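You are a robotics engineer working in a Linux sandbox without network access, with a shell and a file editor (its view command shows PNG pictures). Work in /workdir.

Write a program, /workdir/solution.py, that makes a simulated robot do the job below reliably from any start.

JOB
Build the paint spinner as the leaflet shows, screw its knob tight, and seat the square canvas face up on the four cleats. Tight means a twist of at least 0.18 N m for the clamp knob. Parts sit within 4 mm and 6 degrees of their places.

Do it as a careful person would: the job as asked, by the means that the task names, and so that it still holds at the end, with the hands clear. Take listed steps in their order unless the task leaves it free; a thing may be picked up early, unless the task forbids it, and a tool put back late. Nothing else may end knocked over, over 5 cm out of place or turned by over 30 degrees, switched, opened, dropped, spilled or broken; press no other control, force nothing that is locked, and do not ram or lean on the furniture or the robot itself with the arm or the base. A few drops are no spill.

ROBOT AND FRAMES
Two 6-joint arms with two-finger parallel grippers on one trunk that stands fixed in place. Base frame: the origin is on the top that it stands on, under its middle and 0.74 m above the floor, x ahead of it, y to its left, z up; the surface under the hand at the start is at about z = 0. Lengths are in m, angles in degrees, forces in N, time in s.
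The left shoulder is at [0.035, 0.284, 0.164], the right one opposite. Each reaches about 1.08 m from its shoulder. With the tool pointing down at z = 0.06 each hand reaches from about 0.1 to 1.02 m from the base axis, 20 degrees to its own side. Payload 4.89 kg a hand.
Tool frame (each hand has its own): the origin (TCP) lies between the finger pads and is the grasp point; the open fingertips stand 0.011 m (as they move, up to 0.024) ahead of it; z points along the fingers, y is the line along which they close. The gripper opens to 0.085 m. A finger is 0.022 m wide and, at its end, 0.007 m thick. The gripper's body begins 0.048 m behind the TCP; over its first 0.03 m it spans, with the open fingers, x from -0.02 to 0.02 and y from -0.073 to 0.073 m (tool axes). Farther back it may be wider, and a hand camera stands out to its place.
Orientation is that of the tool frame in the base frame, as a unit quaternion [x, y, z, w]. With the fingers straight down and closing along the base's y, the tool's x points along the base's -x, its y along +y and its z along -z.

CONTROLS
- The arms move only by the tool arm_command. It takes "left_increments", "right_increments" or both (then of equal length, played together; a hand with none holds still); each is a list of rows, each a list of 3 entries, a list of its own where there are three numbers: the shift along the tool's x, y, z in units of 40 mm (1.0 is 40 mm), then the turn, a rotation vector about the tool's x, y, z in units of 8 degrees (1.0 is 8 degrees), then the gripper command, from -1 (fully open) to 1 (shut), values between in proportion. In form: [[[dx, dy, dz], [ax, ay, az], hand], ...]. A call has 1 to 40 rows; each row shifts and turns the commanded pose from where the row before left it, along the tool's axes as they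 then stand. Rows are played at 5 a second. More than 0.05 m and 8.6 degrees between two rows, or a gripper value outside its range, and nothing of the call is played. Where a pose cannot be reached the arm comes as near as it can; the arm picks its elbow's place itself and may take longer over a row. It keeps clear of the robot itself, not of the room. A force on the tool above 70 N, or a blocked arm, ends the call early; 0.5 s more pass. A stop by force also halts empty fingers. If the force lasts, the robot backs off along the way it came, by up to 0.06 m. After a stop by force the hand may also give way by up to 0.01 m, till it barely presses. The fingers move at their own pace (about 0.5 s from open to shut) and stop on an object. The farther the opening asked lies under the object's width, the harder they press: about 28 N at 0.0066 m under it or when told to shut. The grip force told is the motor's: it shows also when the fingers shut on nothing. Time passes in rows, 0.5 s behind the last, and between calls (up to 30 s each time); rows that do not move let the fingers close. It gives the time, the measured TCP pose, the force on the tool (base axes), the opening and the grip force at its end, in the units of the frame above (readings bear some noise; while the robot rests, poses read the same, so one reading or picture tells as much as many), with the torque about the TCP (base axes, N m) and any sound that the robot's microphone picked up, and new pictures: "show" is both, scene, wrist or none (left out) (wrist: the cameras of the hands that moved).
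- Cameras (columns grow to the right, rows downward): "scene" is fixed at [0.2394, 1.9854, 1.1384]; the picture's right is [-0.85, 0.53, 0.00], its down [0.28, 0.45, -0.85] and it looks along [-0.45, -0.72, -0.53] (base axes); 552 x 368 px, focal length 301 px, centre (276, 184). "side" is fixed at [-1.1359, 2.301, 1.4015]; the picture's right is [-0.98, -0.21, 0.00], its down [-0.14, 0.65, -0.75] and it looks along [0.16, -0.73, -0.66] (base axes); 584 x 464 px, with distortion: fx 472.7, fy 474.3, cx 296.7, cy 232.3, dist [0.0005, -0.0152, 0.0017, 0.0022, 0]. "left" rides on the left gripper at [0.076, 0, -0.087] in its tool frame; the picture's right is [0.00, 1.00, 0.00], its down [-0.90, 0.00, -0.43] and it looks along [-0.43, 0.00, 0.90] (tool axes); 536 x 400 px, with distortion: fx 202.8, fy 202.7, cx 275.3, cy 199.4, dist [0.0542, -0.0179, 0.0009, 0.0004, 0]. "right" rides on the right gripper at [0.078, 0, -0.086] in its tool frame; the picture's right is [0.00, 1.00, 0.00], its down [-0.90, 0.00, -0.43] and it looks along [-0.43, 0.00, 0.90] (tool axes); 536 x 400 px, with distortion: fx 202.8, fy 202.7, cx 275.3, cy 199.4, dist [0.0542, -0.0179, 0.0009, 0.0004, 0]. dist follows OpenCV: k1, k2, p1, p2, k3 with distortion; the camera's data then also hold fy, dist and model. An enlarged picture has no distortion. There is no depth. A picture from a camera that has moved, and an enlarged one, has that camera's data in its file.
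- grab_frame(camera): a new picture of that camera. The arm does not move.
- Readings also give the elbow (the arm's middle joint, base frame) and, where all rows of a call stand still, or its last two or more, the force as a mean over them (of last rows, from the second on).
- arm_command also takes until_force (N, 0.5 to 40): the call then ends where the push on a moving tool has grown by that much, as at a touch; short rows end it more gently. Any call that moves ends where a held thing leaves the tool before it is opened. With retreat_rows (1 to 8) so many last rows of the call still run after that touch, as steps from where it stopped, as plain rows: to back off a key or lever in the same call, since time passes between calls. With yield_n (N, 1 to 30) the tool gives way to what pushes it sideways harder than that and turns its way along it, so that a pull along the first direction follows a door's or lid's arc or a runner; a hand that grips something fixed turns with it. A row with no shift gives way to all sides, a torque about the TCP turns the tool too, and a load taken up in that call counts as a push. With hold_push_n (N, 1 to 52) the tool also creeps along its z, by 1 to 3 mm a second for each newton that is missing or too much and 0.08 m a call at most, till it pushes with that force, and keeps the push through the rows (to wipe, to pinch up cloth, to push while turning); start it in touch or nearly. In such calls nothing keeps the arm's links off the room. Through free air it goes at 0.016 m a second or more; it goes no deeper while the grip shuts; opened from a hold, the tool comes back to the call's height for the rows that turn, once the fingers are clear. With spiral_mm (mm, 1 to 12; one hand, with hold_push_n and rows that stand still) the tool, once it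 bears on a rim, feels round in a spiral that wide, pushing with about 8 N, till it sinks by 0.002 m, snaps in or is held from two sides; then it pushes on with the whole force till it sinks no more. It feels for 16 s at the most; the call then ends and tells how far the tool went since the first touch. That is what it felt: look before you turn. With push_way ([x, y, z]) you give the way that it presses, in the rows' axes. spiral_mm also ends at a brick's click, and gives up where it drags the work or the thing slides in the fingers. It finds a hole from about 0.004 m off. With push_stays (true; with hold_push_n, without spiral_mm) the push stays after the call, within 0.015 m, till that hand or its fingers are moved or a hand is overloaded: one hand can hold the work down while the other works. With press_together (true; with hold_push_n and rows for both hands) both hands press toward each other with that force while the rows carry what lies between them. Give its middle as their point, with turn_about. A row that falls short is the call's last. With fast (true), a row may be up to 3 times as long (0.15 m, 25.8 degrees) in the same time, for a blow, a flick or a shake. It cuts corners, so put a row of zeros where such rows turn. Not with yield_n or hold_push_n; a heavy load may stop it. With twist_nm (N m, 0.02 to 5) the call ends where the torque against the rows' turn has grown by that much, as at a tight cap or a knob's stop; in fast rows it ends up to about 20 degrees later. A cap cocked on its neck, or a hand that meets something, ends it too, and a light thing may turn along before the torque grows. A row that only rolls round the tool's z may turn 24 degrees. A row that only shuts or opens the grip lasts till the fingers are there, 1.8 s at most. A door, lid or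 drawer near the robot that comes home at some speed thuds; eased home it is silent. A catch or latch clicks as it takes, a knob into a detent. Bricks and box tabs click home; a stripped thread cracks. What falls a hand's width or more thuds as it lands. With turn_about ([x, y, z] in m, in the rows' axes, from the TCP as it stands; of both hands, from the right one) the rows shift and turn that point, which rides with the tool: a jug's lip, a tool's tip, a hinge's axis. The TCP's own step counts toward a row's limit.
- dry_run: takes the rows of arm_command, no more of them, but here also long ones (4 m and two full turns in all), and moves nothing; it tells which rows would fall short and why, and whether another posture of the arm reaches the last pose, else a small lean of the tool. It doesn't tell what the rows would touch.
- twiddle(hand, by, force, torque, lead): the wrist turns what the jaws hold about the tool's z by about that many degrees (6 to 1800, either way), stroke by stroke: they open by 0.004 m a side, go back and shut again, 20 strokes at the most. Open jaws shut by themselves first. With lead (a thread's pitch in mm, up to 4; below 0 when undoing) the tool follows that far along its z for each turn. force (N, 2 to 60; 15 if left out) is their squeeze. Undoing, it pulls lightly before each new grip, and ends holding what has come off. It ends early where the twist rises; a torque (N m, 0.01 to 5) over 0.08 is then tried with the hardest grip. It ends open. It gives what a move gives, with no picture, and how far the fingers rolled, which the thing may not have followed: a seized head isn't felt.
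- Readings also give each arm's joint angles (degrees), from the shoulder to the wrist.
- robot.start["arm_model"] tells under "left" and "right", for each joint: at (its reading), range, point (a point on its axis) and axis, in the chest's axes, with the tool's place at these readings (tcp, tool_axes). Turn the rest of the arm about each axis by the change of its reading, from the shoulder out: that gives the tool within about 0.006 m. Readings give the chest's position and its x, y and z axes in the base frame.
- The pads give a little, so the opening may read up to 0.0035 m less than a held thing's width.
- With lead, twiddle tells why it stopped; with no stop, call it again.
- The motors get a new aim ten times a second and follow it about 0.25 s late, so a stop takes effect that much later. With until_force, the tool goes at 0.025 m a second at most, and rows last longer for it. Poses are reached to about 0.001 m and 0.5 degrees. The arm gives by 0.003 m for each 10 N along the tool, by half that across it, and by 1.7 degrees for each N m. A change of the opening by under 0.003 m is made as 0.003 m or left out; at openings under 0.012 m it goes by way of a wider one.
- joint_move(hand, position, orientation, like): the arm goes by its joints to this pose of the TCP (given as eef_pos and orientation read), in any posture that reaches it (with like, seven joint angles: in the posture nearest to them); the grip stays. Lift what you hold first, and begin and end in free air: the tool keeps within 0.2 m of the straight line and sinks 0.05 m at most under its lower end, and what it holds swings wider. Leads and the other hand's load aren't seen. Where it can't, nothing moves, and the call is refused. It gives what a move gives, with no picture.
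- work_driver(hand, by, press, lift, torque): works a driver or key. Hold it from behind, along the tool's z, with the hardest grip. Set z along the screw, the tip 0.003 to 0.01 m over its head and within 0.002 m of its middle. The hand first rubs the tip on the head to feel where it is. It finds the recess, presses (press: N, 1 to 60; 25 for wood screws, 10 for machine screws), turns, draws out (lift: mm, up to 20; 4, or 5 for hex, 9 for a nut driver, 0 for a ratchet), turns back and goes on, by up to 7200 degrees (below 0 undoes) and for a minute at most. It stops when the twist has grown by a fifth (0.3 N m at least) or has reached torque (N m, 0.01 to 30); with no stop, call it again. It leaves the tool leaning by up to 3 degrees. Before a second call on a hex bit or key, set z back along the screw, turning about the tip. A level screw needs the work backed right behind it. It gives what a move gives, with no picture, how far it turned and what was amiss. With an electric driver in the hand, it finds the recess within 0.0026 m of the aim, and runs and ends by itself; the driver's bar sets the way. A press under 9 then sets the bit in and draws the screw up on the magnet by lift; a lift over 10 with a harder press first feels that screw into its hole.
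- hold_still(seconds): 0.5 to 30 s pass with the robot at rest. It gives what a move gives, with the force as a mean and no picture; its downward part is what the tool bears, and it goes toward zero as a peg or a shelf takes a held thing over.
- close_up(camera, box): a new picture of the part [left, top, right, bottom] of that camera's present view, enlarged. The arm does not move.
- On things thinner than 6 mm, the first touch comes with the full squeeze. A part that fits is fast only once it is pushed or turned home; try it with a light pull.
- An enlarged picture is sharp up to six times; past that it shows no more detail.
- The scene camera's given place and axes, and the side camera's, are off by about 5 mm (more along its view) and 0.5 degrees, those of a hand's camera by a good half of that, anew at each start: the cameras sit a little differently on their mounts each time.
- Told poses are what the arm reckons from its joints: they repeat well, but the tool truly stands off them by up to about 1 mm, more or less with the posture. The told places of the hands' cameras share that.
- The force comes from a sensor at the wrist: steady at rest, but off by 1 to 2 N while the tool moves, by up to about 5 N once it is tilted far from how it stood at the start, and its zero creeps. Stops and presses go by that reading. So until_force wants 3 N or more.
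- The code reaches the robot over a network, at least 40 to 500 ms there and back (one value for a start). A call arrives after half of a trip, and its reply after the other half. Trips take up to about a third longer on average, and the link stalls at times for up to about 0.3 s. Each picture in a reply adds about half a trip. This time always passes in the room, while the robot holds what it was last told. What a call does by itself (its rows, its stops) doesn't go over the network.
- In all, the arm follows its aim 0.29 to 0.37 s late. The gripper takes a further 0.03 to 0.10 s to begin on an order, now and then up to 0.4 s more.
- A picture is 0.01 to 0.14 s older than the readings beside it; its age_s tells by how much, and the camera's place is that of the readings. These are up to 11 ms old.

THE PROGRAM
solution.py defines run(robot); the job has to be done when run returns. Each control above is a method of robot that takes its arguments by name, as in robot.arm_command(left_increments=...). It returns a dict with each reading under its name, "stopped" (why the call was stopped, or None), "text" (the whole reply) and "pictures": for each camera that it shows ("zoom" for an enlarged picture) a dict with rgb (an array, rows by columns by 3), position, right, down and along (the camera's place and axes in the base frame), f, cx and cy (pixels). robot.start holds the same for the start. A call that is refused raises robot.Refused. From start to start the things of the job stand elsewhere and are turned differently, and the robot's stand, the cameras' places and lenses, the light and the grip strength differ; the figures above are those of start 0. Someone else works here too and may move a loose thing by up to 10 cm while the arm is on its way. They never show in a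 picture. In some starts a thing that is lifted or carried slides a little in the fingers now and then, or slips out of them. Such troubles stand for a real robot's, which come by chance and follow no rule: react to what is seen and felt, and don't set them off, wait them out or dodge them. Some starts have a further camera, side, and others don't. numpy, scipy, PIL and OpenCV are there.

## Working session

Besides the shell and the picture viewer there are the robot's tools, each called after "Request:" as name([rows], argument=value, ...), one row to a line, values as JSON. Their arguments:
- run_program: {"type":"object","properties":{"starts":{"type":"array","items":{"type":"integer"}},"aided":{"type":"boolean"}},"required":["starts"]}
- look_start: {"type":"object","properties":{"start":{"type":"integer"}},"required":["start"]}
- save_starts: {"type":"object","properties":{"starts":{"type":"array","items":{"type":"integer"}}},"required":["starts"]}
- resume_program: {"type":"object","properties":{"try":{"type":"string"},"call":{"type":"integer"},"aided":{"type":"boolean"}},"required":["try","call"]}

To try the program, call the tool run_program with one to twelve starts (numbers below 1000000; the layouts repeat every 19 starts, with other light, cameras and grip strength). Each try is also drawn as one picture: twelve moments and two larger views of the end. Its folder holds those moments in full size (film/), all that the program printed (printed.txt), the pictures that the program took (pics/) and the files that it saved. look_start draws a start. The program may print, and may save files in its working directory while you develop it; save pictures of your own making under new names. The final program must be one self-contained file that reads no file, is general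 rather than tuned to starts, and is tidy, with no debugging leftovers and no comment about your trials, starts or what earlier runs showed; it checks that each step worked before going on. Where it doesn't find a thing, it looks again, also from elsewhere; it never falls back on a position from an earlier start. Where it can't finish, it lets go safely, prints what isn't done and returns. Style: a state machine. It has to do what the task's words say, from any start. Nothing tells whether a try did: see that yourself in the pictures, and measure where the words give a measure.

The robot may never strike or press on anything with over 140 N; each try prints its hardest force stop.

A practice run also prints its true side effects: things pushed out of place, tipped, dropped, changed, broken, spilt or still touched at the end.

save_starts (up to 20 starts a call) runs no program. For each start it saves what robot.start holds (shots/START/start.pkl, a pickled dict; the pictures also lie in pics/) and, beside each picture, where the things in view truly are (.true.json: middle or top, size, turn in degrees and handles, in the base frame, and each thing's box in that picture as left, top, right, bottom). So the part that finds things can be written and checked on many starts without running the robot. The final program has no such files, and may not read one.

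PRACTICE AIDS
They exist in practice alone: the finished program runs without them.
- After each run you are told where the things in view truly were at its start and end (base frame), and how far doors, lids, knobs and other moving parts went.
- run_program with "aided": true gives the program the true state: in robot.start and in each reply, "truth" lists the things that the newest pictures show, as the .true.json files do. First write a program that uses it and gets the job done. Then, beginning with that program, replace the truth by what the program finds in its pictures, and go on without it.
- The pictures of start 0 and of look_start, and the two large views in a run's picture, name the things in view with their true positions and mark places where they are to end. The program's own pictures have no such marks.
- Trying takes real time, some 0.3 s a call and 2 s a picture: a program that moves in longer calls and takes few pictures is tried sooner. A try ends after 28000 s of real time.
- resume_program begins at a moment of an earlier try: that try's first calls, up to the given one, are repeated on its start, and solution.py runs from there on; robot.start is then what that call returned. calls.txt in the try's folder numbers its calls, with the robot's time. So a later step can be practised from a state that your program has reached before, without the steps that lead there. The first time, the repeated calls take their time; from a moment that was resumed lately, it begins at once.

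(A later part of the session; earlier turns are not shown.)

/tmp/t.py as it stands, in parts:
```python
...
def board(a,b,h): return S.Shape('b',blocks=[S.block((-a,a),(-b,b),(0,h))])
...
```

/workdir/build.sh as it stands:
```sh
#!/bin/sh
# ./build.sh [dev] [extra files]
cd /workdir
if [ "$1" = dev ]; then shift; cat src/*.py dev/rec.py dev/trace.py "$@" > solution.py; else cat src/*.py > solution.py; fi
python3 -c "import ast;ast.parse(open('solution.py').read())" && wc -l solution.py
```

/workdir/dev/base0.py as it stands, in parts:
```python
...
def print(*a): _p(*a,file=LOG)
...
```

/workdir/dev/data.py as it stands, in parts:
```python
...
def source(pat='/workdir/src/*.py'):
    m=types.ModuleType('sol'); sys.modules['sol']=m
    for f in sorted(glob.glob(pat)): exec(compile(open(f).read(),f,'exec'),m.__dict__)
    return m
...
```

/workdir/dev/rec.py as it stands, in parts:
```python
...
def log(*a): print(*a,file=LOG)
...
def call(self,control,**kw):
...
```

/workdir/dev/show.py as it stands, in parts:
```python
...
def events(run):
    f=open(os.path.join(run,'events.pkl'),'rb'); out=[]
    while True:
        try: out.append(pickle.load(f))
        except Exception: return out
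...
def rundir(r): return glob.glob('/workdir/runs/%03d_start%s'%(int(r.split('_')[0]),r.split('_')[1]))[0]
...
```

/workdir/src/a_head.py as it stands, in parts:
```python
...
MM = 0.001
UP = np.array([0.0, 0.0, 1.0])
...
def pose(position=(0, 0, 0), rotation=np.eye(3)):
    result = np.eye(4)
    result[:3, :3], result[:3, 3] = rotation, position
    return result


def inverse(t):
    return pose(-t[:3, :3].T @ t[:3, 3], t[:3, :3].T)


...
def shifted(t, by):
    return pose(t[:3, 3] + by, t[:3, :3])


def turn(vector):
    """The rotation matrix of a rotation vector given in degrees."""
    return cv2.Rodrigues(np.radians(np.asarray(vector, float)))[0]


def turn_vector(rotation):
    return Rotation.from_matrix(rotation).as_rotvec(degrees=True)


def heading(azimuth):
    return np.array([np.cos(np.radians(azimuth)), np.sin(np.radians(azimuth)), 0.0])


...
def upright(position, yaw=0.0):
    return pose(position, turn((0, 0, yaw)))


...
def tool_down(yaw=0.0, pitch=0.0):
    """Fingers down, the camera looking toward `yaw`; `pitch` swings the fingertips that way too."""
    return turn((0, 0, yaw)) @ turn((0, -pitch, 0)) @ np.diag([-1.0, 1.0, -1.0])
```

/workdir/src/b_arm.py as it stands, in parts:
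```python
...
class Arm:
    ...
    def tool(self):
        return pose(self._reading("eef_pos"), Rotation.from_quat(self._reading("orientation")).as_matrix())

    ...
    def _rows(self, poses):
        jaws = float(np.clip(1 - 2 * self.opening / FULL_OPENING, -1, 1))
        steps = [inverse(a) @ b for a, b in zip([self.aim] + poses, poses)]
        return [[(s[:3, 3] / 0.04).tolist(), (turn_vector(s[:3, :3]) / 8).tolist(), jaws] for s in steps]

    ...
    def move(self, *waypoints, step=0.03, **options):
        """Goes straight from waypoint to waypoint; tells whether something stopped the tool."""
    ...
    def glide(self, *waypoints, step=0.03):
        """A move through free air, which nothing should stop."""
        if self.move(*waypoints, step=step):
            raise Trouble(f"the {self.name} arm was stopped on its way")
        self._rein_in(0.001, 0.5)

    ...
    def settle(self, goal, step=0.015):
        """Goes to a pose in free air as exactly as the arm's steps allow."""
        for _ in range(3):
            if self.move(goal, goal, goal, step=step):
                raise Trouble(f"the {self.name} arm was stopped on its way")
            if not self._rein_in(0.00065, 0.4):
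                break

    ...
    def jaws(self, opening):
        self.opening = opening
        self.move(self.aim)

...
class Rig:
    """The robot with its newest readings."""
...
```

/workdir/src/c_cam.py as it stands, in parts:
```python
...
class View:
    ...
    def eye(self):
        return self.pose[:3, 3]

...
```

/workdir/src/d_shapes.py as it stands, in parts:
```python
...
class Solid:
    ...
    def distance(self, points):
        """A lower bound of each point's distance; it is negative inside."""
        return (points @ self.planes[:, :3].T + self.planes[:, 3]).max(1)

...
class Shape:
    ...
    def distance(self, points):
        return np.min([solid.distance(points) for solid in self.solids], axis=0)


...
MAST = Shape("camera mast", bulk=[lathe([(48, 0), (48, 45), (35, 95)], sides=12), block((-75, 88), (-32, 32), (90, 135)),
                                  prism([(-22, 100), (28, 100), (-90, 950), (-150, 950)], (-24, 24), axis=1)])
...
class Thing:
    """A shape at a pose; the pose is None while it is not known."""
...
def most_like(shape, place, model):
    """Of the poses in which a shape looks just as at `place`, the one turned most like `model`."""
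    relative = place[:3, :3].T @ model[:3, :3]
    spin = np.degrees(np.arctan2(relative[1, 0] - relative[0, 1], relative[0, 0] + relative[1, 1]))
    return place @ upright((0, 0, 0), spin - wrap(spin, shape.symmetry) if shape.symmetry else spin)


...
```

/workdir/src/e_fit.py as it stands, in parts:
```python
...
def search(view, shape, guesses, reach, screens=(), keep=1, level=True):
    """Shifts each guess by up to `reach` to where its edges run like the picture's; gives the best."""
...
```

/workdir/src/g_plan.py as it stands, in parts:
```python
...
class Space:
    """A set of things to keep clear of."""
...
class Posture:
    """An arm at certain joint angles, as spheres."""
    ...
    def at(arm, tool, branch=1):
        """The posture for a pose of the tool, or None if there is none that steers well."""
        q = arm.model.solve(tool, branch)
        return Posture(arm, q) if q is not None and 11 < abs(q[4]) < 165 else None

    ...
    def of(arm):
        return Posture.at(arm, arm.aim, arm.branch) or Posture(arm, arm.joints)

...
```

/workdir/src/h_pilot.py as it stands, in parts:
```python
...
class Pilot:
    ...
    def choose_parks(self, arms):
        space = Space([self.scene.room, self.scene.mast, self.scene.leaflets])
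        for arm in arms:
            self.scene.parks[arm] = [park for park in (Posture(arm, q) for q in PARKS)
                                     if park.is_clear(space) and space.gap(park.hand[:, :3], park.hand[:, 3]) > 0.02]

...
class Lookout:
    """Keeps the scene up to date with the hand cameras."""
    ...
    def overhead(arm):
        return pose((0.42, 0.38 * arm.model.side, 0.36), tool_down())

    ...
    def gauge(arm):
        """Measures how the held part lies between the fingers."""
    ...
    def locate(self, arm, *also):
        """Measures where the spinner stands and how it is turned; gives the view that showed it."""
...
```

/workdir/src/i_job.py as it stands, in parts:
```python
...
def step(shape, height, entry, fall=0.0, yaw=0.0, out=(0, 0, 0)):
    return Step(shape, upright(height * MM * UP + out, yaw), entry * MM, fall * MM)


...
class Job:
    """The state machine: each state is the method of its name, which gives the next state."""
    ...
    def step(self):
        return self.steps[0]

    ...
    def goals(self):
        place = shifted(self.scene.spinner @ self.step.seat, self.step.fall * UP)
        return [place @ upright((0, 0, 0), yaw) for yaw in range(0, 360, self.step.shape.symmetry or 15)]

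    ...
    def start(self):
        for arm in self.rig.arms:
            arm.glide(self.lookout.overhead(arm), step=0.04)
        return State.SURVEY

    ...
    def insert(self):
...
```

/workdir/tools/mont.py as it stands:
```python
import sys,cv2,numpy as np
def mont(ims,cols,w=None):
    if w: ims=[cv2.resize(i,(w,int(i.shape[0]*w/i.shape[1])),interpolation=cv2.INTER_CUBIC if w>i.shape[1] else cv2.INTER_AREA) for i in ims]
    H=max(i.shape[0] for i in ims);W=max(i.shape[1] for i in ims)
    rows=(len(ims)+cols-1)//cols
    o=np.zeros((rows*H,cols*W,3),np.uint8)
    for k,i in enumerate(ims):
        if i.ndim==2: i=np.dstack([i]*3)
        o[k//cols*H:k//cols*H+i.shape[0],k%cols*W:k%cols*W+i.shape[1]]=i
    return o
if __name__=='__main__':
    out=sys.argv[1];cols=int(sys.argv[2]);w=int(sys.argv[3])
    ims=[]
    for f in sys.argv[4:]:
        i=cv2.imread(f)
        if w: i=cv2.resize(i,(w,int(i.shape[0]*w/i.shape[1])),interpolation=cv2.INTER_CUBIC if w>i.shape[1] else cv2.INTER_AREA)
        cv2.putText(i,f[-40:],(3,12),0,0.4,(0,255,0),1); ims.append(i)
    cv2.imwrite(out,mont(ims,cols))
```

```bash
cd /workdir && export OMP_NUM_THREADS=1 && sed -n '/^APPROACH hub/,/^PLAN lower/p' runs/018_start6/log.txt | grep -v "^[A-Z_]* .*#.* cpu" | cut -c1-200 | tail -n +4; grep -h "out of reach" runs/018_start4/log.txt | cut -c1-400; grep -B4 "out of reach" runs/018_start4/log.txt | grep plan; python3 dev/show.py 18_4:54,55,56,59,60,61 18_6:28,29 4x400; head -5 runs/018_start4/calls.txt
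```

```text
    plan left  cost 3.0+1.0 lean 19/19 w 58 [ -3. -34. 157. 110. 105. 134.] [ 29.  10. 132. 162.  88.  -5.]
    inspect v26 sh 0.79 True hub [193.5 357.   38.8] t0 y35 | err [-0.5  1.  -0.2] t0 y-55.0 
  #77 arm_com left {'until_force': 5} [0.1964, 0.3542, 0.0498] F [-0.2, -0.2, -0.7] w 0.0764  
  #79 arm_com left {'until_force': 12} [0.2135, 0.3372, 0.1178] F [-0.6, 0.1, -1.5] w 0.0572  
    gauge v27 sh 0.75  hub [211.  340.1 106.7] t1 y35 | err [-0.   0.1  0.7] t0 y-55.0 d [ 0.3 -0.4 -0.1] r [ 0.1 -0.5 -0.1] w 57.2
    gauge v28 sh 0.73  hub [424.7  57.6 142.9] t1 y-135 | err [-0.3  0.6 -0.1] t1 y135.0 d [ 1.   0.7 -0.1] r [-0.1  0.3  0. ] w 57.2
    locate v29 sh 0.54  foot [425.3  55.3  37. ] t0 y45 | err [ 0.3  0.3 -0. ] t0 y-18.0 
  #85 arm_com left {'until_force': 4} [0.4221, 0.0566, 0.1029] F [-0.7, 0.3, -0.3] w 0.0572 TOUCH 
  #86 arm_com left {'until_force': 4} [0.4234, 0.0565, 0.1035] F [-0.4, 0.6, 0.5] w 0.0572 TOUCH 
  #87 arm_com left {'until_force': 4} [0.4223, 0.0567, 0.1028] F [-0.6, 0.4, -0.6] w 0.0572 TOUCH 
  #88 arm_com left {'until_force': 4} [0.4222, 0.0561, 0.1034] F [-0.2, 0.5, 0.4] w 0.0572 TOUCH 
  #89 arm_com left {'until_force': 4} [0.423, 0.0573, 0.1036] F [-0.8, 0.2, 0.8] w 0.0572 TOUCH 
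  #90 arm_com left {'until_force': 4} [0.4233, 0.0566, 0.1035] F [-0.4, 0.3, 0.3] w 0.0572 TOUCH 
  #91 arm_com left {'until_force': 4} [0.4227, 0.0567, 0.1026] F [-1.6, 0.3, -0.1] w 0.0572 TOUCH 
  #92 arm_com left {'until_force': 4} [0.423, 0.0558, 0.1039] F [-0.3, 0.9, 0.4] w 0.0572 TOUCH 
  #93 arm_com left {'until_force': 4} [0.4234, 0.0556, 0.1038] F [-0.4, 0.0, -0.2] w 0.0572 TOUCH 
  #94 arm_com left {'until_force': 4} [0.4235, 0.0573, 0.1037] F [-1.0, -0.7, 0.5] w 0.0572 TOUCH 
  #95 arm_com left {'until_force': 4} [0.4221, 0.0567, 0.0997] F [0.3, 0.2, -0.3] w 0.0572 TOUCH 
TROUBLE insert the hub did not go onto its seat
    gauge v30 sh 0.72  hub [424.9  55.8 142.5] t2 y-135 | err [-1.1  0.8  0.5] t2 y135.0 d [-0.1 -0.1 -0. ] r [-0.1  2.  -0.2] w 57.2
    gauge v31 sh 0.72  hub [425.4  56.  143.1] t0 y-135 | err [-0.6  1.   0.1] t1 y135.0 d [-0.3  0.2  0. ] r [0.  0.1 0.1] w 57.2
    locate v32 sh 0.52  foot [425.6  55.3  37. ] t0 y45 | err [ 0.6  0.3 -0. ] t0 y-18.0 
  #105 arm_com left {'until_force': 4} [0.4227, 0.0572, 0.1038] F [-0.3, 0.2, -0.1] w 0.0572 TOUCH 
  #106 arm_com left {'until_force': 4} [0.423, 0.0567, 0.1036] F [-0.9, 0.4, 1.1] w 0.0572 TOUCH 
  #107 arm_com left {'until_force': 4} [0.4218, 0.0572, 0.084] F [-0.8, 0.2, 1.4] w 0.0572  
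    locate v33 sh 0.63  foot [425.5  55.4  37. ] t0 y45 | err [ 0.5  0.4 -0. ] t0 y-18.0 
    is_seated v33 sh 0.76 True hub [424.8  55.8  72.4] t1 y45 | err [-0.2  0.8 -0.6] t0 y135.0 
  #69 arm_com left {} [0.2087, 0.3677, 0.1226] F [-0.4, 0.5, 0.2] w 0.0764  ["left hand out of reach, approached as far as the arm can: row 20 (row 20: the arm would meet the robot's body; short by 0.006 m and 1.0 degrees)"]
  #71 arm_com left {} [0.2062, 0.3675, 0.1423] F [-0.9, -0.2, 1.0] w 0.0764  ["left hand out of reach, approached as far as the arm can: row 35 (row 35: the arm would meet the robot's body; short by 0.006 m and 0.0 degrees)"]
    plan left  cost 2.9+1.0 lean 20/20 w 58 [ -7. -32. 157. 112. 105. -49.] [ 37.  13. 113. 107.  91.  -4.]
    plan left  cost 3.0+1.0 lean 20/20 w 58 [ -7. -32. 157. 112. 105. 131.] [ 35.   0. 143. 163.  88.  -6.]
1 1.9 s arm_command
2 4.1 s arm_command
3 5.1 s arm_command
4 7.3 s arm_command
5 7.5 s close_up
```

View /tmp/m.png

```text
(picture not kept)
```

```bash
cd /workdir
cat >> dev/rec.py <<'E'
_rig=Rig.__init__
def rig_init(self,robot):
    pickle.dump(dict(robot.start),open('start.pkl','wb')); _rig(self,robot)
Rig.__init__=rig_init
E
cat > dev/resume.py <<'E'
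import glob, os
def _all(f):
    f=open(f,'rb'); out=[]
    while True:
        try: out.append(pickle.load(f))
        except Exception: return out
def restore(robot,run,call,kind=None):
    d='/workdir/runs/'+run
    class R0: start=pickle.load(open(d+'/start.pkl' if os.path.exists(d+'/start.pkl') else '/workdir/shots/%s/start.pkl'%run.split('start')[1],'rb'))
    job=Job(R0); job.rig.robot=robot; job.rig.call('hold_still',seconds=0.5); NC[0]=call+1
    e=[e for e in _all(d+'/events.pkl') if e.get('call')==call and kind in(None,e['kind'])][0]; sn=e['before']; sc=job.scene
    sc.board.pose=sc.leaflets.pose=sn['board']; sc.room.pose=upright(sn['board'][:3,3])
    for p,T in zip(sc.parts,sn['poses']): p.pose=T
    sc.seats={sc.parts[k]:s for k,s in sn['seats'].items()}; sc.spinner=sn['spinner']
    V=_all(d+'/views.pkl')
    for a in job.rig.arms:
        s=sn['arms'][a.name]; a.aim=s['aim']; a.grip=s['grip']; a.load=s['load'] and sc.parts[s['load']]; a.opening=0 if a.load else s['width']
        a.camera.correction=[v for v in V if v['hand']==a.name][-1]['corr']
        if a.load: job.arm,job.part=a,a.load
    job.uncalibrated=[]; job.steps=job.steps[len(job.steps)-e['steps']:]; job.pilot.choose_parks(job.rig.arms)
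    return job
E
grep -n "^INSERT\|^PLAN" runs/018_start6/log.txt | head -16;  grep -n "^INSERT cleat" runs/018_start4/log.txt | head -3
cat > dev/x_ins.py <<'E'
def run(robot):
    job=restore(robot,RUN,CALL,'INSERT'); arm,part,step=job.arm,job.part,job.step; top=arm.aim
    for name,opt in METHODS:
        for off in OFFS:
            job.lookout.gauge(arm); job.lookout.locate(arm)
            goal=most_like(part.shape,job.goals()[0],part.pose); there=goal@upright(np.r_[off[:2],0]*MM,off[2])@inverse(arm.grip)
            arm.settle(shifted(there,(step.entry+0.004)*UP)); e0=(part.pose[:3,3]-goal[:3,3])*1e3
            arm.move(shifted(there,-0.001*UP),step=0.002,**opt); e1=(part.pose[:3,3]-goal[:3,3])*1e3
            log('RES',name,off,e0.round(1),e1.round(1),arm.force,'turn',turn_vector(arm.tool[:3,:3]@there[:3,:3].T).round(1),'foot',(job.scene.spinner[:2,3]*1e3).round(1))
            if 'yield_n' in opt: arm.aim=arm.tool
            arm.move(shifted(arm.aim,0.03*UP),step=0.005); arm.glide(top)
E
cat > /tmp/p.py <<'E'
RUN,CALL='018_start6',81
OFFS=[(0,0,0),(1,0,0),(0,1,0),(-1,0,0),(0,-1,0)]
METHODS=[('f14',dict(until_force=14)),('y1',dict(until_force=10,yield_n=1)),('y2',dict(until_force=10,yield_n=2))]
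E
./build.sh dev dev/resume.py /tmp/p.py dev/x_ins.py
```

```text
6:PLAN bearing #47 t98 cpu17
15:INSERT bearing #58 t134 cpu18
22:PLAN hub #65 t144 cpu19
30:PLAN hub #72 t165 cpu19
39:INSERT hub #81 t194 cpu20
57:INSERT hub #100 t218 cpu21
66:PLAN lower arm #110 t232 cpu21
75:INSERT lower arm #121 t260 cpu22
84:PLAN upper arm #130 t274 cpu22
93:INSERT upper arm #140 t300 cpu23
104:PLAN washer #152 t317 cpu23
113:INSERT washer #163 t340 cpu24
120:PLAN knob #171 t350 cpu24
129:INSERT knob #180 t375 cpu26
145:PLAN knob #208 t573 cpu27
152:PLAN knob #218 t584 cpu27
132:INSERT cleat #195 t594 cpu27
147:INSERT cleat #216 t636 cpu28
154:INSERT cleat #230 t653 cpu29
1932 solution.py
```

Request:
resume_program(try="018_start6", call=81, aided=true)

```text
start 6: the program ran to its end; ended at 347 s after 103 calls; force stops 0; side effects: sp hub is still touched; picture: runs/019_start6/film.png
truly, at the start (base frame, m): spinner foot middle [0.425, 0.055, 0.037], turned -18.0 degrees; thrust bearing middle [0.253, 0.179, 0.014], turned -2.0 degrees; spinner hub middle [0.194, 0.356, 0.039], turned -55.0 degrees; lower arm middle [0.335, 0.329, 0.015], turned -90.0 degrees; upper arm middle [0.41, 0.39, 0.015], turned -89.0 degrees; canvas cleat middle [0.384, -0.148, 0.033], turned 106.0 degrees; canvas cleat middle [0.388, -0.195, 0.033], turned 80.0 degrees; canvas cleat middle [0.408, -0.318, 0.033], turned 14.0 degrees; canvas cleat middle [0.336, -0.238, 0.033], turned -156.0 degrees; square canvas middle [0.43, -0.186, 0.085], turned -90.0 degrees; clamp knob middle [0.269, -0.332, 0.017], turned -99.0 degrees; spinner leaflet middle [0.635, 0.043, 0.133], turned -89.0 degrees; mailer leaflet middle [0.624, 0.585, 0.133], turned -90.0 degrees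; spinner board middle [0.345, 0.064, 0.017], turned -90.0 degrees
truly, at the end (base frame, m): spinner foot middle [0.425, 0.055, 0.037], turned -18.0 degrees; thrust bearing middle [0.425, 0.055, 0.038], turned -8.0 degrees; spinner hub middle [0.426, 0.056, 0.143], turned 135.0 degrees; lower arm middle [0.335, 0.329, 0.015], turned -90.0 degrees; upper arm middle [0.41, 0.39, 0.015], turned -89.0 degrees; brass washer middle [0.235, -0.116, 0.019], turned -90.0 degrees; canvas cleat middle [0.384, -0.148, 0.033], turned 106.0 degrees; canvas cleat middle [0.388, -0.195, 0.033], turned 80.0 degrees; canvas cleat middle [0.408, -0.318, 0.033], turned 14.0 degrees; canvas cleat middle [0.336, -0.238, 0.033], turned -156.0 degrees; square canvas middle [0.43, -0.186, 0.085], turned -90.0 degrees; clamp knob middle [0.269, -0.332, 0.017], turned -99.0 degrees; spinner board middle [0.345, 0.064, 0.017], turned -90.0 degrees; spinner leaflet middle [0.635, 0.043, 0.133], turned -89.0 degrees
```

```bash
cd /workdir && grep "RES\|Error\|Trouble" runs/019_start6/log.txt | cut -c1-200; grep gauge runs/019_start6/log.txt | sed 's/.*| err//' | head -15
```

```text
RES f14 (0, 0, 0) [ 0.4 -0.4 26. ] [-0.3  0.3  0.1] [-0.5  0.4  0.3] turn [-0.2 -0.1  0.2] foot [425.2  55.6]
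RES f14 (1, 0, 0) [-1.1  0.  26.1] [-1.2  0.2  0.1] [-0.5  0.7  3. ] turn [0.1 0.  0.3] foot [425.3  55.4]
RES f14 (0, 1, 0) [ 0.8 -0.2 25.8] [-0.4  0.2  1. ] [-5.5  1.7  4.1] turn [0.1 0.2 0.3] foot [425.3  55.5]
RES f14 (-1, 0, 0) [ 0.5  1.  26.2] [-0.1  0.2  1.1] [-7.8  2.2  5.7] turn [0.2 0.3 0.2] foot [425.2  55.2]
RES f14 (0, -1, 0) [-0.4  0.4 25.9] [-0.6  0.3 -0.1] [-1.1  0.1  0.7] turn [-0.1  0.2  0.3] foot [425.3  55.6]
RES y1 (0, 0, 0) [-0.5  0.  26.2] [-0.6  0.1 -0. ] [-0.8  0.7  0.5] turn [-0.3 -0.  -0.2] foot [425.2  55.5]
RES y1 (1, 0, 0) [-0.4 -1.2 26.4] [-0.8 -0.   0.3] [-0.4  0.9  0.8] turn [0.6 0.2 0.2] foot [425.2  55.5]
RES y1 (0, 1, 0) [ 1.1 -1.1 26.2] [-0.5  0.5  1.6] [-2.7  1.4  4.4] turn [ 0.1 -0.1 -0.4] foot [425.5  55.3]
RES y1 (-1, 0, 0) [ 1.2  0.6 26.1] [-0.5  0.3  0.2] [-0.7  0.3  3.8] turn [ 0.2 -0.   0.3] foot [425.6  55.3]
RES y1 (0, -1, 0) [-0.6  1.  26.2] [-0.6  0.2 -0. ] [-0.5  0.2  3.3] turn [-0.3  0.5 -0.1] foot [425.4  55.3]
RES y2 (0, 0, 0) [-0.2  0.6 25.4] [-0.6  0.3 -0.2] [-1.8  0.9  4.3] turn [-0.2  0.  -0.2] foot [425.3  55.3]
RES y2 (1, 0, 0) [-0.2 -0.  25.9] [-0.4  0.8 -0.4] [-0.9  1.3  1.5] turn [0.5 0.1 0.1] foot [425.5  55.4]
RES y2 (0, 1, 0) [ 0.6 -0.7 26.3] [-0.1  0.3  0.4] [-1.   1.2  4.7] turn [-0.  -0.   0.2] foot [425.6  55.3]
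RES y2 (-1, 0, 0) [ 0.   0.4 25.8] [-0.5  0.8  0.1] [-1.1  0.5  1.1] turn [ 0.2  0.2 -0.1] foot [425.6  55.1]
RES y2 (0, -1, 0) [-0.4  0.  25.6] [-0.1  0.2  0. ] [-0.8  0.5  1.9] turn [-0.1 -0.1  0.1] foot [425.5  55.2]
 [-0.4  0.9 -0.1] t1 y135.0 d [ 1.   0.8 -0.1] r [-0.1  0.3  0. ] w 57.2
 [-0.8  1.2 -0.3] t1 y135.0 d [-0.1 -0.  -0. ] r [-0.   0.2 -0.1] w 57.2
 [-0.1  0.7  0.8] t1 y135.0 d [ 0.1 -0.  -0. ] r [ 0.1 -0.  -0. ] w 57.2
 [-0.3  0.8  0.3] t4 y135.0 d [-0.4 -0.2  0.2] r [ 0.1  2.3 -0.1] w 57.2
 [-0.5  1.3  0.4] t6 y135.0 d [0.  0.2 0. ] r [-0.   2.3  0. ] w 57.2
 [-0.7  0.8  0.5] t6 y135.0 d [-0.  -0.  -0.1] r [-0.1  0.3 -0. ] w 57.2
 [-0.6  0.7 -0.4] t6 y135.0 d [-0.2 -0.1 -0.1] r [-0.  0.  0.] w 57.2
 [-0.5  0.9 -0.2] t6 y135.0 d [ 0.1  0.1 -0.1] r [ 0.1  0.  -0.1] w 57.2
 [-0.2  1.1  0.6] t9 y136.0 d [-0.1 -0.2  0.1] r [ 0.   2.3 -0. ] w 57.2
 [-0.2  0.9  0.2] t10 y135.0 d [-0.4 -0.2  0.1] r [ 0.   1.2 -0.2] w 57.2
 [-1.1  0.2 -0.3] t9 y135.0 d [ 0.7 -0.1 -0. ] r [-0. -0.  0.] w 57.2
 [-0.9  0.1 -0.1] t10 y135.0 d [-0.2  0.9  0.3] r [-0.1  0.6 -0. ] w 57.2
 [-0.9  0.7  0.1] t10 y135.0 d [-0.4 -0.1 -0.1] r [0.1 0.5 0.1] w 57.2
 [-0.3  1.   0.1] t13 y135.0 d [-0.1 -0.3 -0. ] r [ 0.   2.3 -0.1] w 57.2
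 [-0.7  0.2 -0. ] t13 y135.0 d [-0.2  0.2 -0.2] r [-0.   0.3 -0.1] w 57.2
```

```bash
cd /workdir && export OMP_NUM_THREADS=1 && cat > /tmp/c.py <<'E'
import sys; sys.path.insert(0,'/workdir/dev')
from show import *
from scipy.spatial.distance import cdist
S=source()
class Rb: start=pickle.load(open('/workdir/shots/0/start.pkl','rb'))
rig=S.Rig(Rb)
N=['base']*5+['sh']*5+['up']*11+['elb']*4+['fore']*11+['w1']*5+['w2']*4+['w3']*6+['hand']*6+['cam']*2+['blk']
for r in('18_4','18_6'):
    n=0
    for e in events(rundir(r)):
        if e['kind']=='RECOVER' and n<3:
            n+=1; P={a.name:S.Posture(a,e['before']['arms'][a.name]['q']) for a in rig.arms}; print(r,e['call'])
            for k,p in P.items():
                s=p.spheres; D=cdist(s[:,:3],s[:,:3])-s[:,3:]-s[:,3]; d=D[34:,:21]; i,j=np.unravel_index(d.argmin(),d.shape); d2=D[47:,25:34]; i2,j2=np.unravel_index(d2.argmin(),d2.shape)
                m=S.Thing(S.MAST,np.eye(4)).distance(s[:,:3])-s[:,3]
                print('  ',k,p.q,N[34+i],N[j],round(d.min(),3),N[47+i2],'fore',round(d2.min(),3),'mast',N[m.argmin()],m.min().round(3),s[m.argmin()])
            a,b=P['left'].spheres,P['right'].spheres; d=cdist(a[:,:3],b[:,:3])-a[:,3:]-b[:,3]; i,j=np.unravel_index(d.argmin(),d.shape); print('   L-R',N[i],N[j],d.min().round(3))
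E
python3 /tmp/c.py; ls runs/018_start6/film; python3 tools/mont.py /tmp/m.png 2 700 runs/018_start6/film/11_* runs/018_start6/film/09_*
```

```text
18_4 69
   left [ -7.1 -41.1 147.6  93.5 105.3 -48.4] hand sh 0.02 cam fore 0.111 mast elb 0.139 [-0.1973  0.2266  0.4842  0.064 ]
   right [-25.5 -22.5  80.5  58.2  89.7 -15.5] cam up 0.272 cam fore 0.105 mast elb 0.118 [-0.0177 -0.2057  0.5566  0.064 ]
   L-R elb elb 0.346
18_4 71
   left [ -7.2 -42.8 145.1  89.2 105.3 130.2] hand sh 0.018 w3 fore 0.132 mast elb 0.137 [-0.2062  0.225   0.4757  0.064 ]
   right [-25.5 -22.5  80.5  58.2  89.7 -15.5] cam up 0.272 cam fore 0.105 mast elb 0.118 [-0.0177 -0.2057  0.5566  0.064 ]
   L-R elb elb 0.349
18_4 227
   left [-25.4 -22.   80.   58.   89.7 -15.3] cam up 0.272 cam fore 0.105 mast elb 0.119 [-0.015   0.2071  0.558   0.064 ]
   right [ 46.1  -0.3 112.5 112.6  90.6  26.8] w2 up 0.241 w3 fore 0.141 mast cam 0.136 [ 0.2075 -0.0226  0.2966  0.026 ]
   L-R sh hand 0.184
18_6 72
   left [  1.9 -36.2 158.7 112.5 107.2 -59.2] hand sh 0.023 cam fore 0.127 mast sh 0.164 [0.0549 0.26   0.1639 0.064 ]
   right [-24.8 -21.9  79.8  57.7  90.  -14.9] cam up 0.272 cam fore 0.104 mast elb 0.12 [-0.0166 -0.2084  0.5583  0.064 ]
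   L-R elb elb 0.384
18_6 97
   left [ 28.8   0.9 127.3 148.3  87.7  -5.2] w2 up 0.192 w3 fore 0.135 mast w2 0.16 [0.2508 0.1621 0.3379 0.043 ]
   right [-24.8 -21.9  79.8  57.7  90.  -14.9] cam up 0.272 cam fore 0.104 mast elb 0.12 [-0.0166 -0.2084  0.5583  0.064 ]
   L-R hand sh 0.304
18_6 208
   left [ 29.9   5.3 107.4 112.2  90.  -14.5] w2 up 0.252 w3 fore 0.142 mast elb 0.174 [0.0145 0.2616 0.5871 0.064 ]
   right [ 16.7   5.5 159.2 207.4  61.5 -27.2] w2 sh 0.023 w3 fore 0.109 mast w3 0.128 [ 0.2479 -0.2034  0.2501  0.043 ]
   L-R hand hand 0.091
00_0s.png
01_24s.png
02_50s.png
03_77s.png
04_111s.png
05_141s.png
06_175s.png
07_221s.png
08_275s.png
09_342s.png
10_472s.png
11_625s.png
```

View /tmp/m.png

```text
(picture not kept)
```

```bash
cd /workdir
cat > dev/x_dry.py <<'E'
def run(robot):
    rig=Rig(robot); rng=np.random.default_rng(1); out=[]
    for a in rig.arms: a.glide(Lookout.overhead(a),step=0.04)
    rig.left.glide(pose((0.38,0.12,0.25),tool_down()))
    for a in rig.arms: a.jaws(0.05)
    mast=Space([Thing(MAST,np.eye(4))]); t0=time.time()
    N=np.array(['base']*5+['sh']*5+['up']*11+['elb']*4+['fore']*11+['w1']*5+['w2']*4+['w3']*6+['tip','mid','palm']*2+['cam']*2+['blk'])
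    def gaps(p,o):
        s=p.spheres; D=cdist(s[:,:3],s[:,:3])-s[:,3:]-s[:,3]; d=D[34:,:21]; i,j=np.unravel_index(d.argmin(),d.shape); r=[(d.min(),'self',N[34+i],N[j])]
        m=Thing(MAST,np.eye(4)).distance(s[:,:3])-s[:,3]; r.append((m.min(),'mast',N[m.argmin()],'z%.2f'%s[m.argmin(),2]))
        b=o.spheres; d=cdist(s[:,:3],b[:,:3])-s[:,3:]-b[:,3]; i,j=np.unravel_index(d.argmin(),d.shape); r.append((d.min(),'other',N[i],N[j]))
        return min(r)
    cnt={}
    while len(out)<330:
        a=rig.arms[rng.integers(2)]; o=Posture.of(a.other)
        g=Posture.at(a,pose((rng.uniform(-0.02,0.4),rng.uniform(-0.4,0.4),rng.uniform(0.04,0.16)),turn(rng.uniform(0,50)*heading(rng.uniform(0,360)))@tool_down(rng.uniform(-150,150))))
        if not g: continue
        P=[Posture(a,q) for q in np.linspace(Posture.of(a).q,g.q,120)]; G=[gaps(p,o) for p in P]
        k=next((k for k,x in enumerate(G) if x[0]<-0.03),None)
        if k is None or cnt.get(G[k][1],0)>=110: continue
        cnt[G[k][1]]=cnt.get(G[k][1],0)+1
        k0=next(k for k,x in enumerate(G) if x[0]<0.055)
        I=sorted(set(np.linspace(1,k0,14).astype(int))|set(np.linspace(k0,k,26).astype(int)))
        r=rig.call('dry_run',**{a.name+'_increments':a._rows([P[i].tool for i in I])})
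        out.append((a.name,[G[i] for i in I],[P[i].q for i in I],r['text']))
    pickle.dump(out,open('dry.pkl','wb'))
E
./build.sh dev dev/x_dry.py
```

```text
1923 solution.py
```

Request:
run_program(starts=[6], aided=true)

```text
start 6: the program ran to its end; ended at 311 s after 335 calls; force stops 0; side effects: none; picture: runs/020_start6/film.png
truly, at the start (base frame, m): spinner foot middle [0.425, 0.055, 0.037], turned -18.0 degrees; thrust bearing middle [0.253, 0.179, 0.014], turned -2.0 degrees; spinner hub middle [0.194, 0.356, 0.039], turned -55.0 degrees; lower arm middle [0.335, 0.329, 0.015], turned -90.0 degrees; upper arm middle [0.41, 0.39, 0.015], turned -89.0 degrees; canvas cleat middle [0.384, -0.148, 0.033], turned 106.0 degrees; canvas cleat middle [0.388, -0.195, 0.033], turned 80.0 degrees; canvas cleat middle [0.408, -0.318, 0.033], turned 14.0 degrees; canvas cleat middle [0.336, -0.238, 0.033], turned -156.0 degrees; square canvas middle [0.43, -0.186, 0.085], turned -90.0 degrees; clamp knob middle [0.269, -0.332, 0.017], turned -99.0 degrees; spinner leaflet middle [0.635, 0.043, 0.133], turned -89.0 degrees; mailer leaflet middle [0.624, 0.585, 0.133], turned -90.0 degrees; spinner board middle [0.345, 0.064, 0.017], turned -90.0 degrees
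truly, at the end (base frame, m): spinner foot middle [0.425, 0.055, 0.037], turned -18.0 degrees; thrust bearing middle [0.253, 0.179, 0.014], turned -2.0 degrees; spinner hub middle [0.194, 0.356, 0.039], turned -55.0 degrees; lower arm middle [0.335, 0.329, 0.015], turned -90.0 degrees; upper arm middle [0.41, 0.39, 0.015], turned -89.0 degrees; brass washer middle [0.235, -0.116, 0.019], turned -90.0 degrees; canvas cleat middle [0.384, -0.148, 0.033], turned 106.0 degrees; canvas cleat middle [0.388, -0.195, 0.033], turned 80.0 degrees; canvas cleat middle [0.408, -0.318, 0.033], turned 14.0 degrees; canvas cleat middle [0.336, -0.238, 0.033], turned -156.0 degrees; square canvas middle [0.43, -0.186, 0.085], turned -90.0 degrees; clamp knob middle [0.269, -0.332, 0.017], turned -99.0 degrees; spinner board middle [0.345, 0.064, 0.017], turned -90.0 degrees; spinner leaflet middle [0.635, 0.043, 0.133], turned -89.0 degrees
```

```bash
cd /workdir && python3 - <<'E'
import pickle,re,collections,numpy as np
D=pickle.load(open('runs/020_start6/dry.pkl','rb'))
print(D[0][3][:500]); print(D[5][3][:300])
H=collections.defaultdict(list); W=collections.Counter()
for h,G,Q,t in D:
    m=re.search(r'rows? (\d+)',t)
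    for w in re.findall(r'row \d+: ([a-z][^;)]*)',t): W[w]+=1
    g=G[int(m.group(1))-1] if m else G[-1]
    H[(g[1],str(g[2]),str(g[3]) if g[1]!='mast' else 'z%.1f'%float(g[3][1:]))].append(round(g[0]*1e3))
print(W)
for k in sorted(H): v=sorted(H[k]); print(k,len(v),v[0],v[len(v)//2],v[-2:])
E
```

```text
right hand would fall short: row 24, 25, 26, 27, 28, 29, 30 (row 24: the arm would meet the other arm; short by 0.005 m and 1.0 degrees; no clear posture reaches the last pose from here; it does with the tool turned by [15.0, 2.0, -3.0] degrees about the base axes)
right hand would fall short: row 31, 32, 33, 34, 35 (row 31: the arm would meet the robot's body; short by 0.006 m and 0.0 degrees; no clear posture reaches the last pose from here; it does with the tool turned by [-14.0, 4.0, -3.0] degrees about the base axes)
Counter({"the arm would meet the robot's body": 116, 'the arm would meet the other arm': 73})
('mast', 'cam', 'z0.1') 3 -33 -31 [-31, -30]
('mast', 'cam', 'z0.2') 7 -34 -31 [-29, -22]
('mast', 'cam', 'z0.3') 2 -29 -24 [-29, -24]
('mast', 'elb', 'z0.4') 5 -31 -27 [-27, -14]
('mast', 'elb', 'z0.5') 2 -16 1 [-16, 1]
('mast', 'mid', 'z0.1') 25 -36 -32 [-30, -30]
('mast', 'mid', 'z0.2') 8 -34 -33 [-31, -31]
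('mast', 'palm', 'z0.1') 7 -34 -31 [-31, -30]
('mast', 'palm', 'z0.2') 1 -31 -31 [-31]
('mast', 'tip', 'z0.1') 19 -34 -31 [-30, -30]
('mast', 'w1', 'z0.4') 1 -36 -36 [-36]
('mast', 'w2', 'z0.2') 1 -31 -31 [-31]
('mast', 'w2', 'z0.3') 14 -36 -32 [-30, -13]
('mast', 'w2', 'z0.4') 5 -33 -32 [-32, -30]
('mast', 'w3', 'z0.3') 5 -35 -31 [-31, -31]
('mast', 'w3', 'z0.4') 4 -35 -32 [-32, -31]
('other', 'blk', 'mid') 2 -36 -31 [-36, -31]
('other', 'blk', 'palm') 6 -35 -32 [-32, -31]
('other', 'blk', 'sh') 1 8 8 [8]
('other', 'blk', 'up') 1 7 7 [7]
('other', 'cam', 'blk') 2 -38 -33 [-38, -33]
('other', 'cam', 'mid') 5 -35 -33 [-31, -30]
('other', 'cam', 'palm') 3 -35 -33 [-33, -30]
('other', 'cam', 'sh') 5 -12 -1 [5, 8]
('other', 'cam', 'tip') 2 -31 -31 [-31, -31]
('other', 'cam', 'up') 2 -1 5 [-1, 5]
('other', 'cam', 'w3') 2 -31 -30 [-31, -30]
('other', 'fore', 'blk') 2 -9 -2 [-9, -2]
('other', 'mid', 'blk') 2 -34 -31 [-34, -31]
('other', 'mid', 'mid') 2 -37 -32 [-37, -32]
('other', 'mid', 'palm') 1 -30 -30 [-30]
('other', 'mid', 'sh') 10 -22 -9 [-5, 0]
('other', 'palm', 'blk') 4 -35 -35 [-35, -32]
('other', 'palm', 'mid') 9 -36 -30 [-22, -20]
('other', 'palm', 'palm') 4 -33 -31 [-31, -31]
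('other', 'palm', 'sh') 6 -18 -9 [-5, -2]
('other', 'palm', 'tip') 2 -32 -28 [-32, -28]
('other', 'tip', 'sh') 6 -21 -10 [-2, -1]
('other', 'w1', 'w2') 1 -6 -6 [-6]
('other', 'w1', 'w3') 1 -10 -10 [-10]
('other', 'w2', 'mid') 1 -15 -15 [-15]
('other', 'w2', 'palm') 1 -14 -14 [-14]
('other', 'w2', 'w2') 1 -4 -4 [-4]
('other', 'w2', 'w3') 5 -11 -8 [-8, -5]
('other', 'w3', 'blk') 1 -35 -35 [-35]
('other', 'w3', 'cam') 2 -17 -17 [-17, -17]
('other', 'w3', 'mid') 5 -32 -20 [-17, -11]
('other', 'w3', 'palm') 9 -28 -14 [-11, -10]
('other', 'w3', 'up') 1 -4 -4 [-4]
('other', 'w3', 'w2') 2 -9 -8 [-9, -8]
('other', 'w3', 'w3') 2 -11 -8 [-11, -8]
('self', 'cam', 'sh') 16 -12 5 [7, 9]
('self', 'mid', 'base') 1 -1 -1 [-1]
('self', 'mid', 'sh') 17 -33 -2 [9, 11]
('self', 'tip', 'base') 7 -7 -3 [0, 18]
('self', 'tip', 'sh') 69 -32 1 [9, 13]
```

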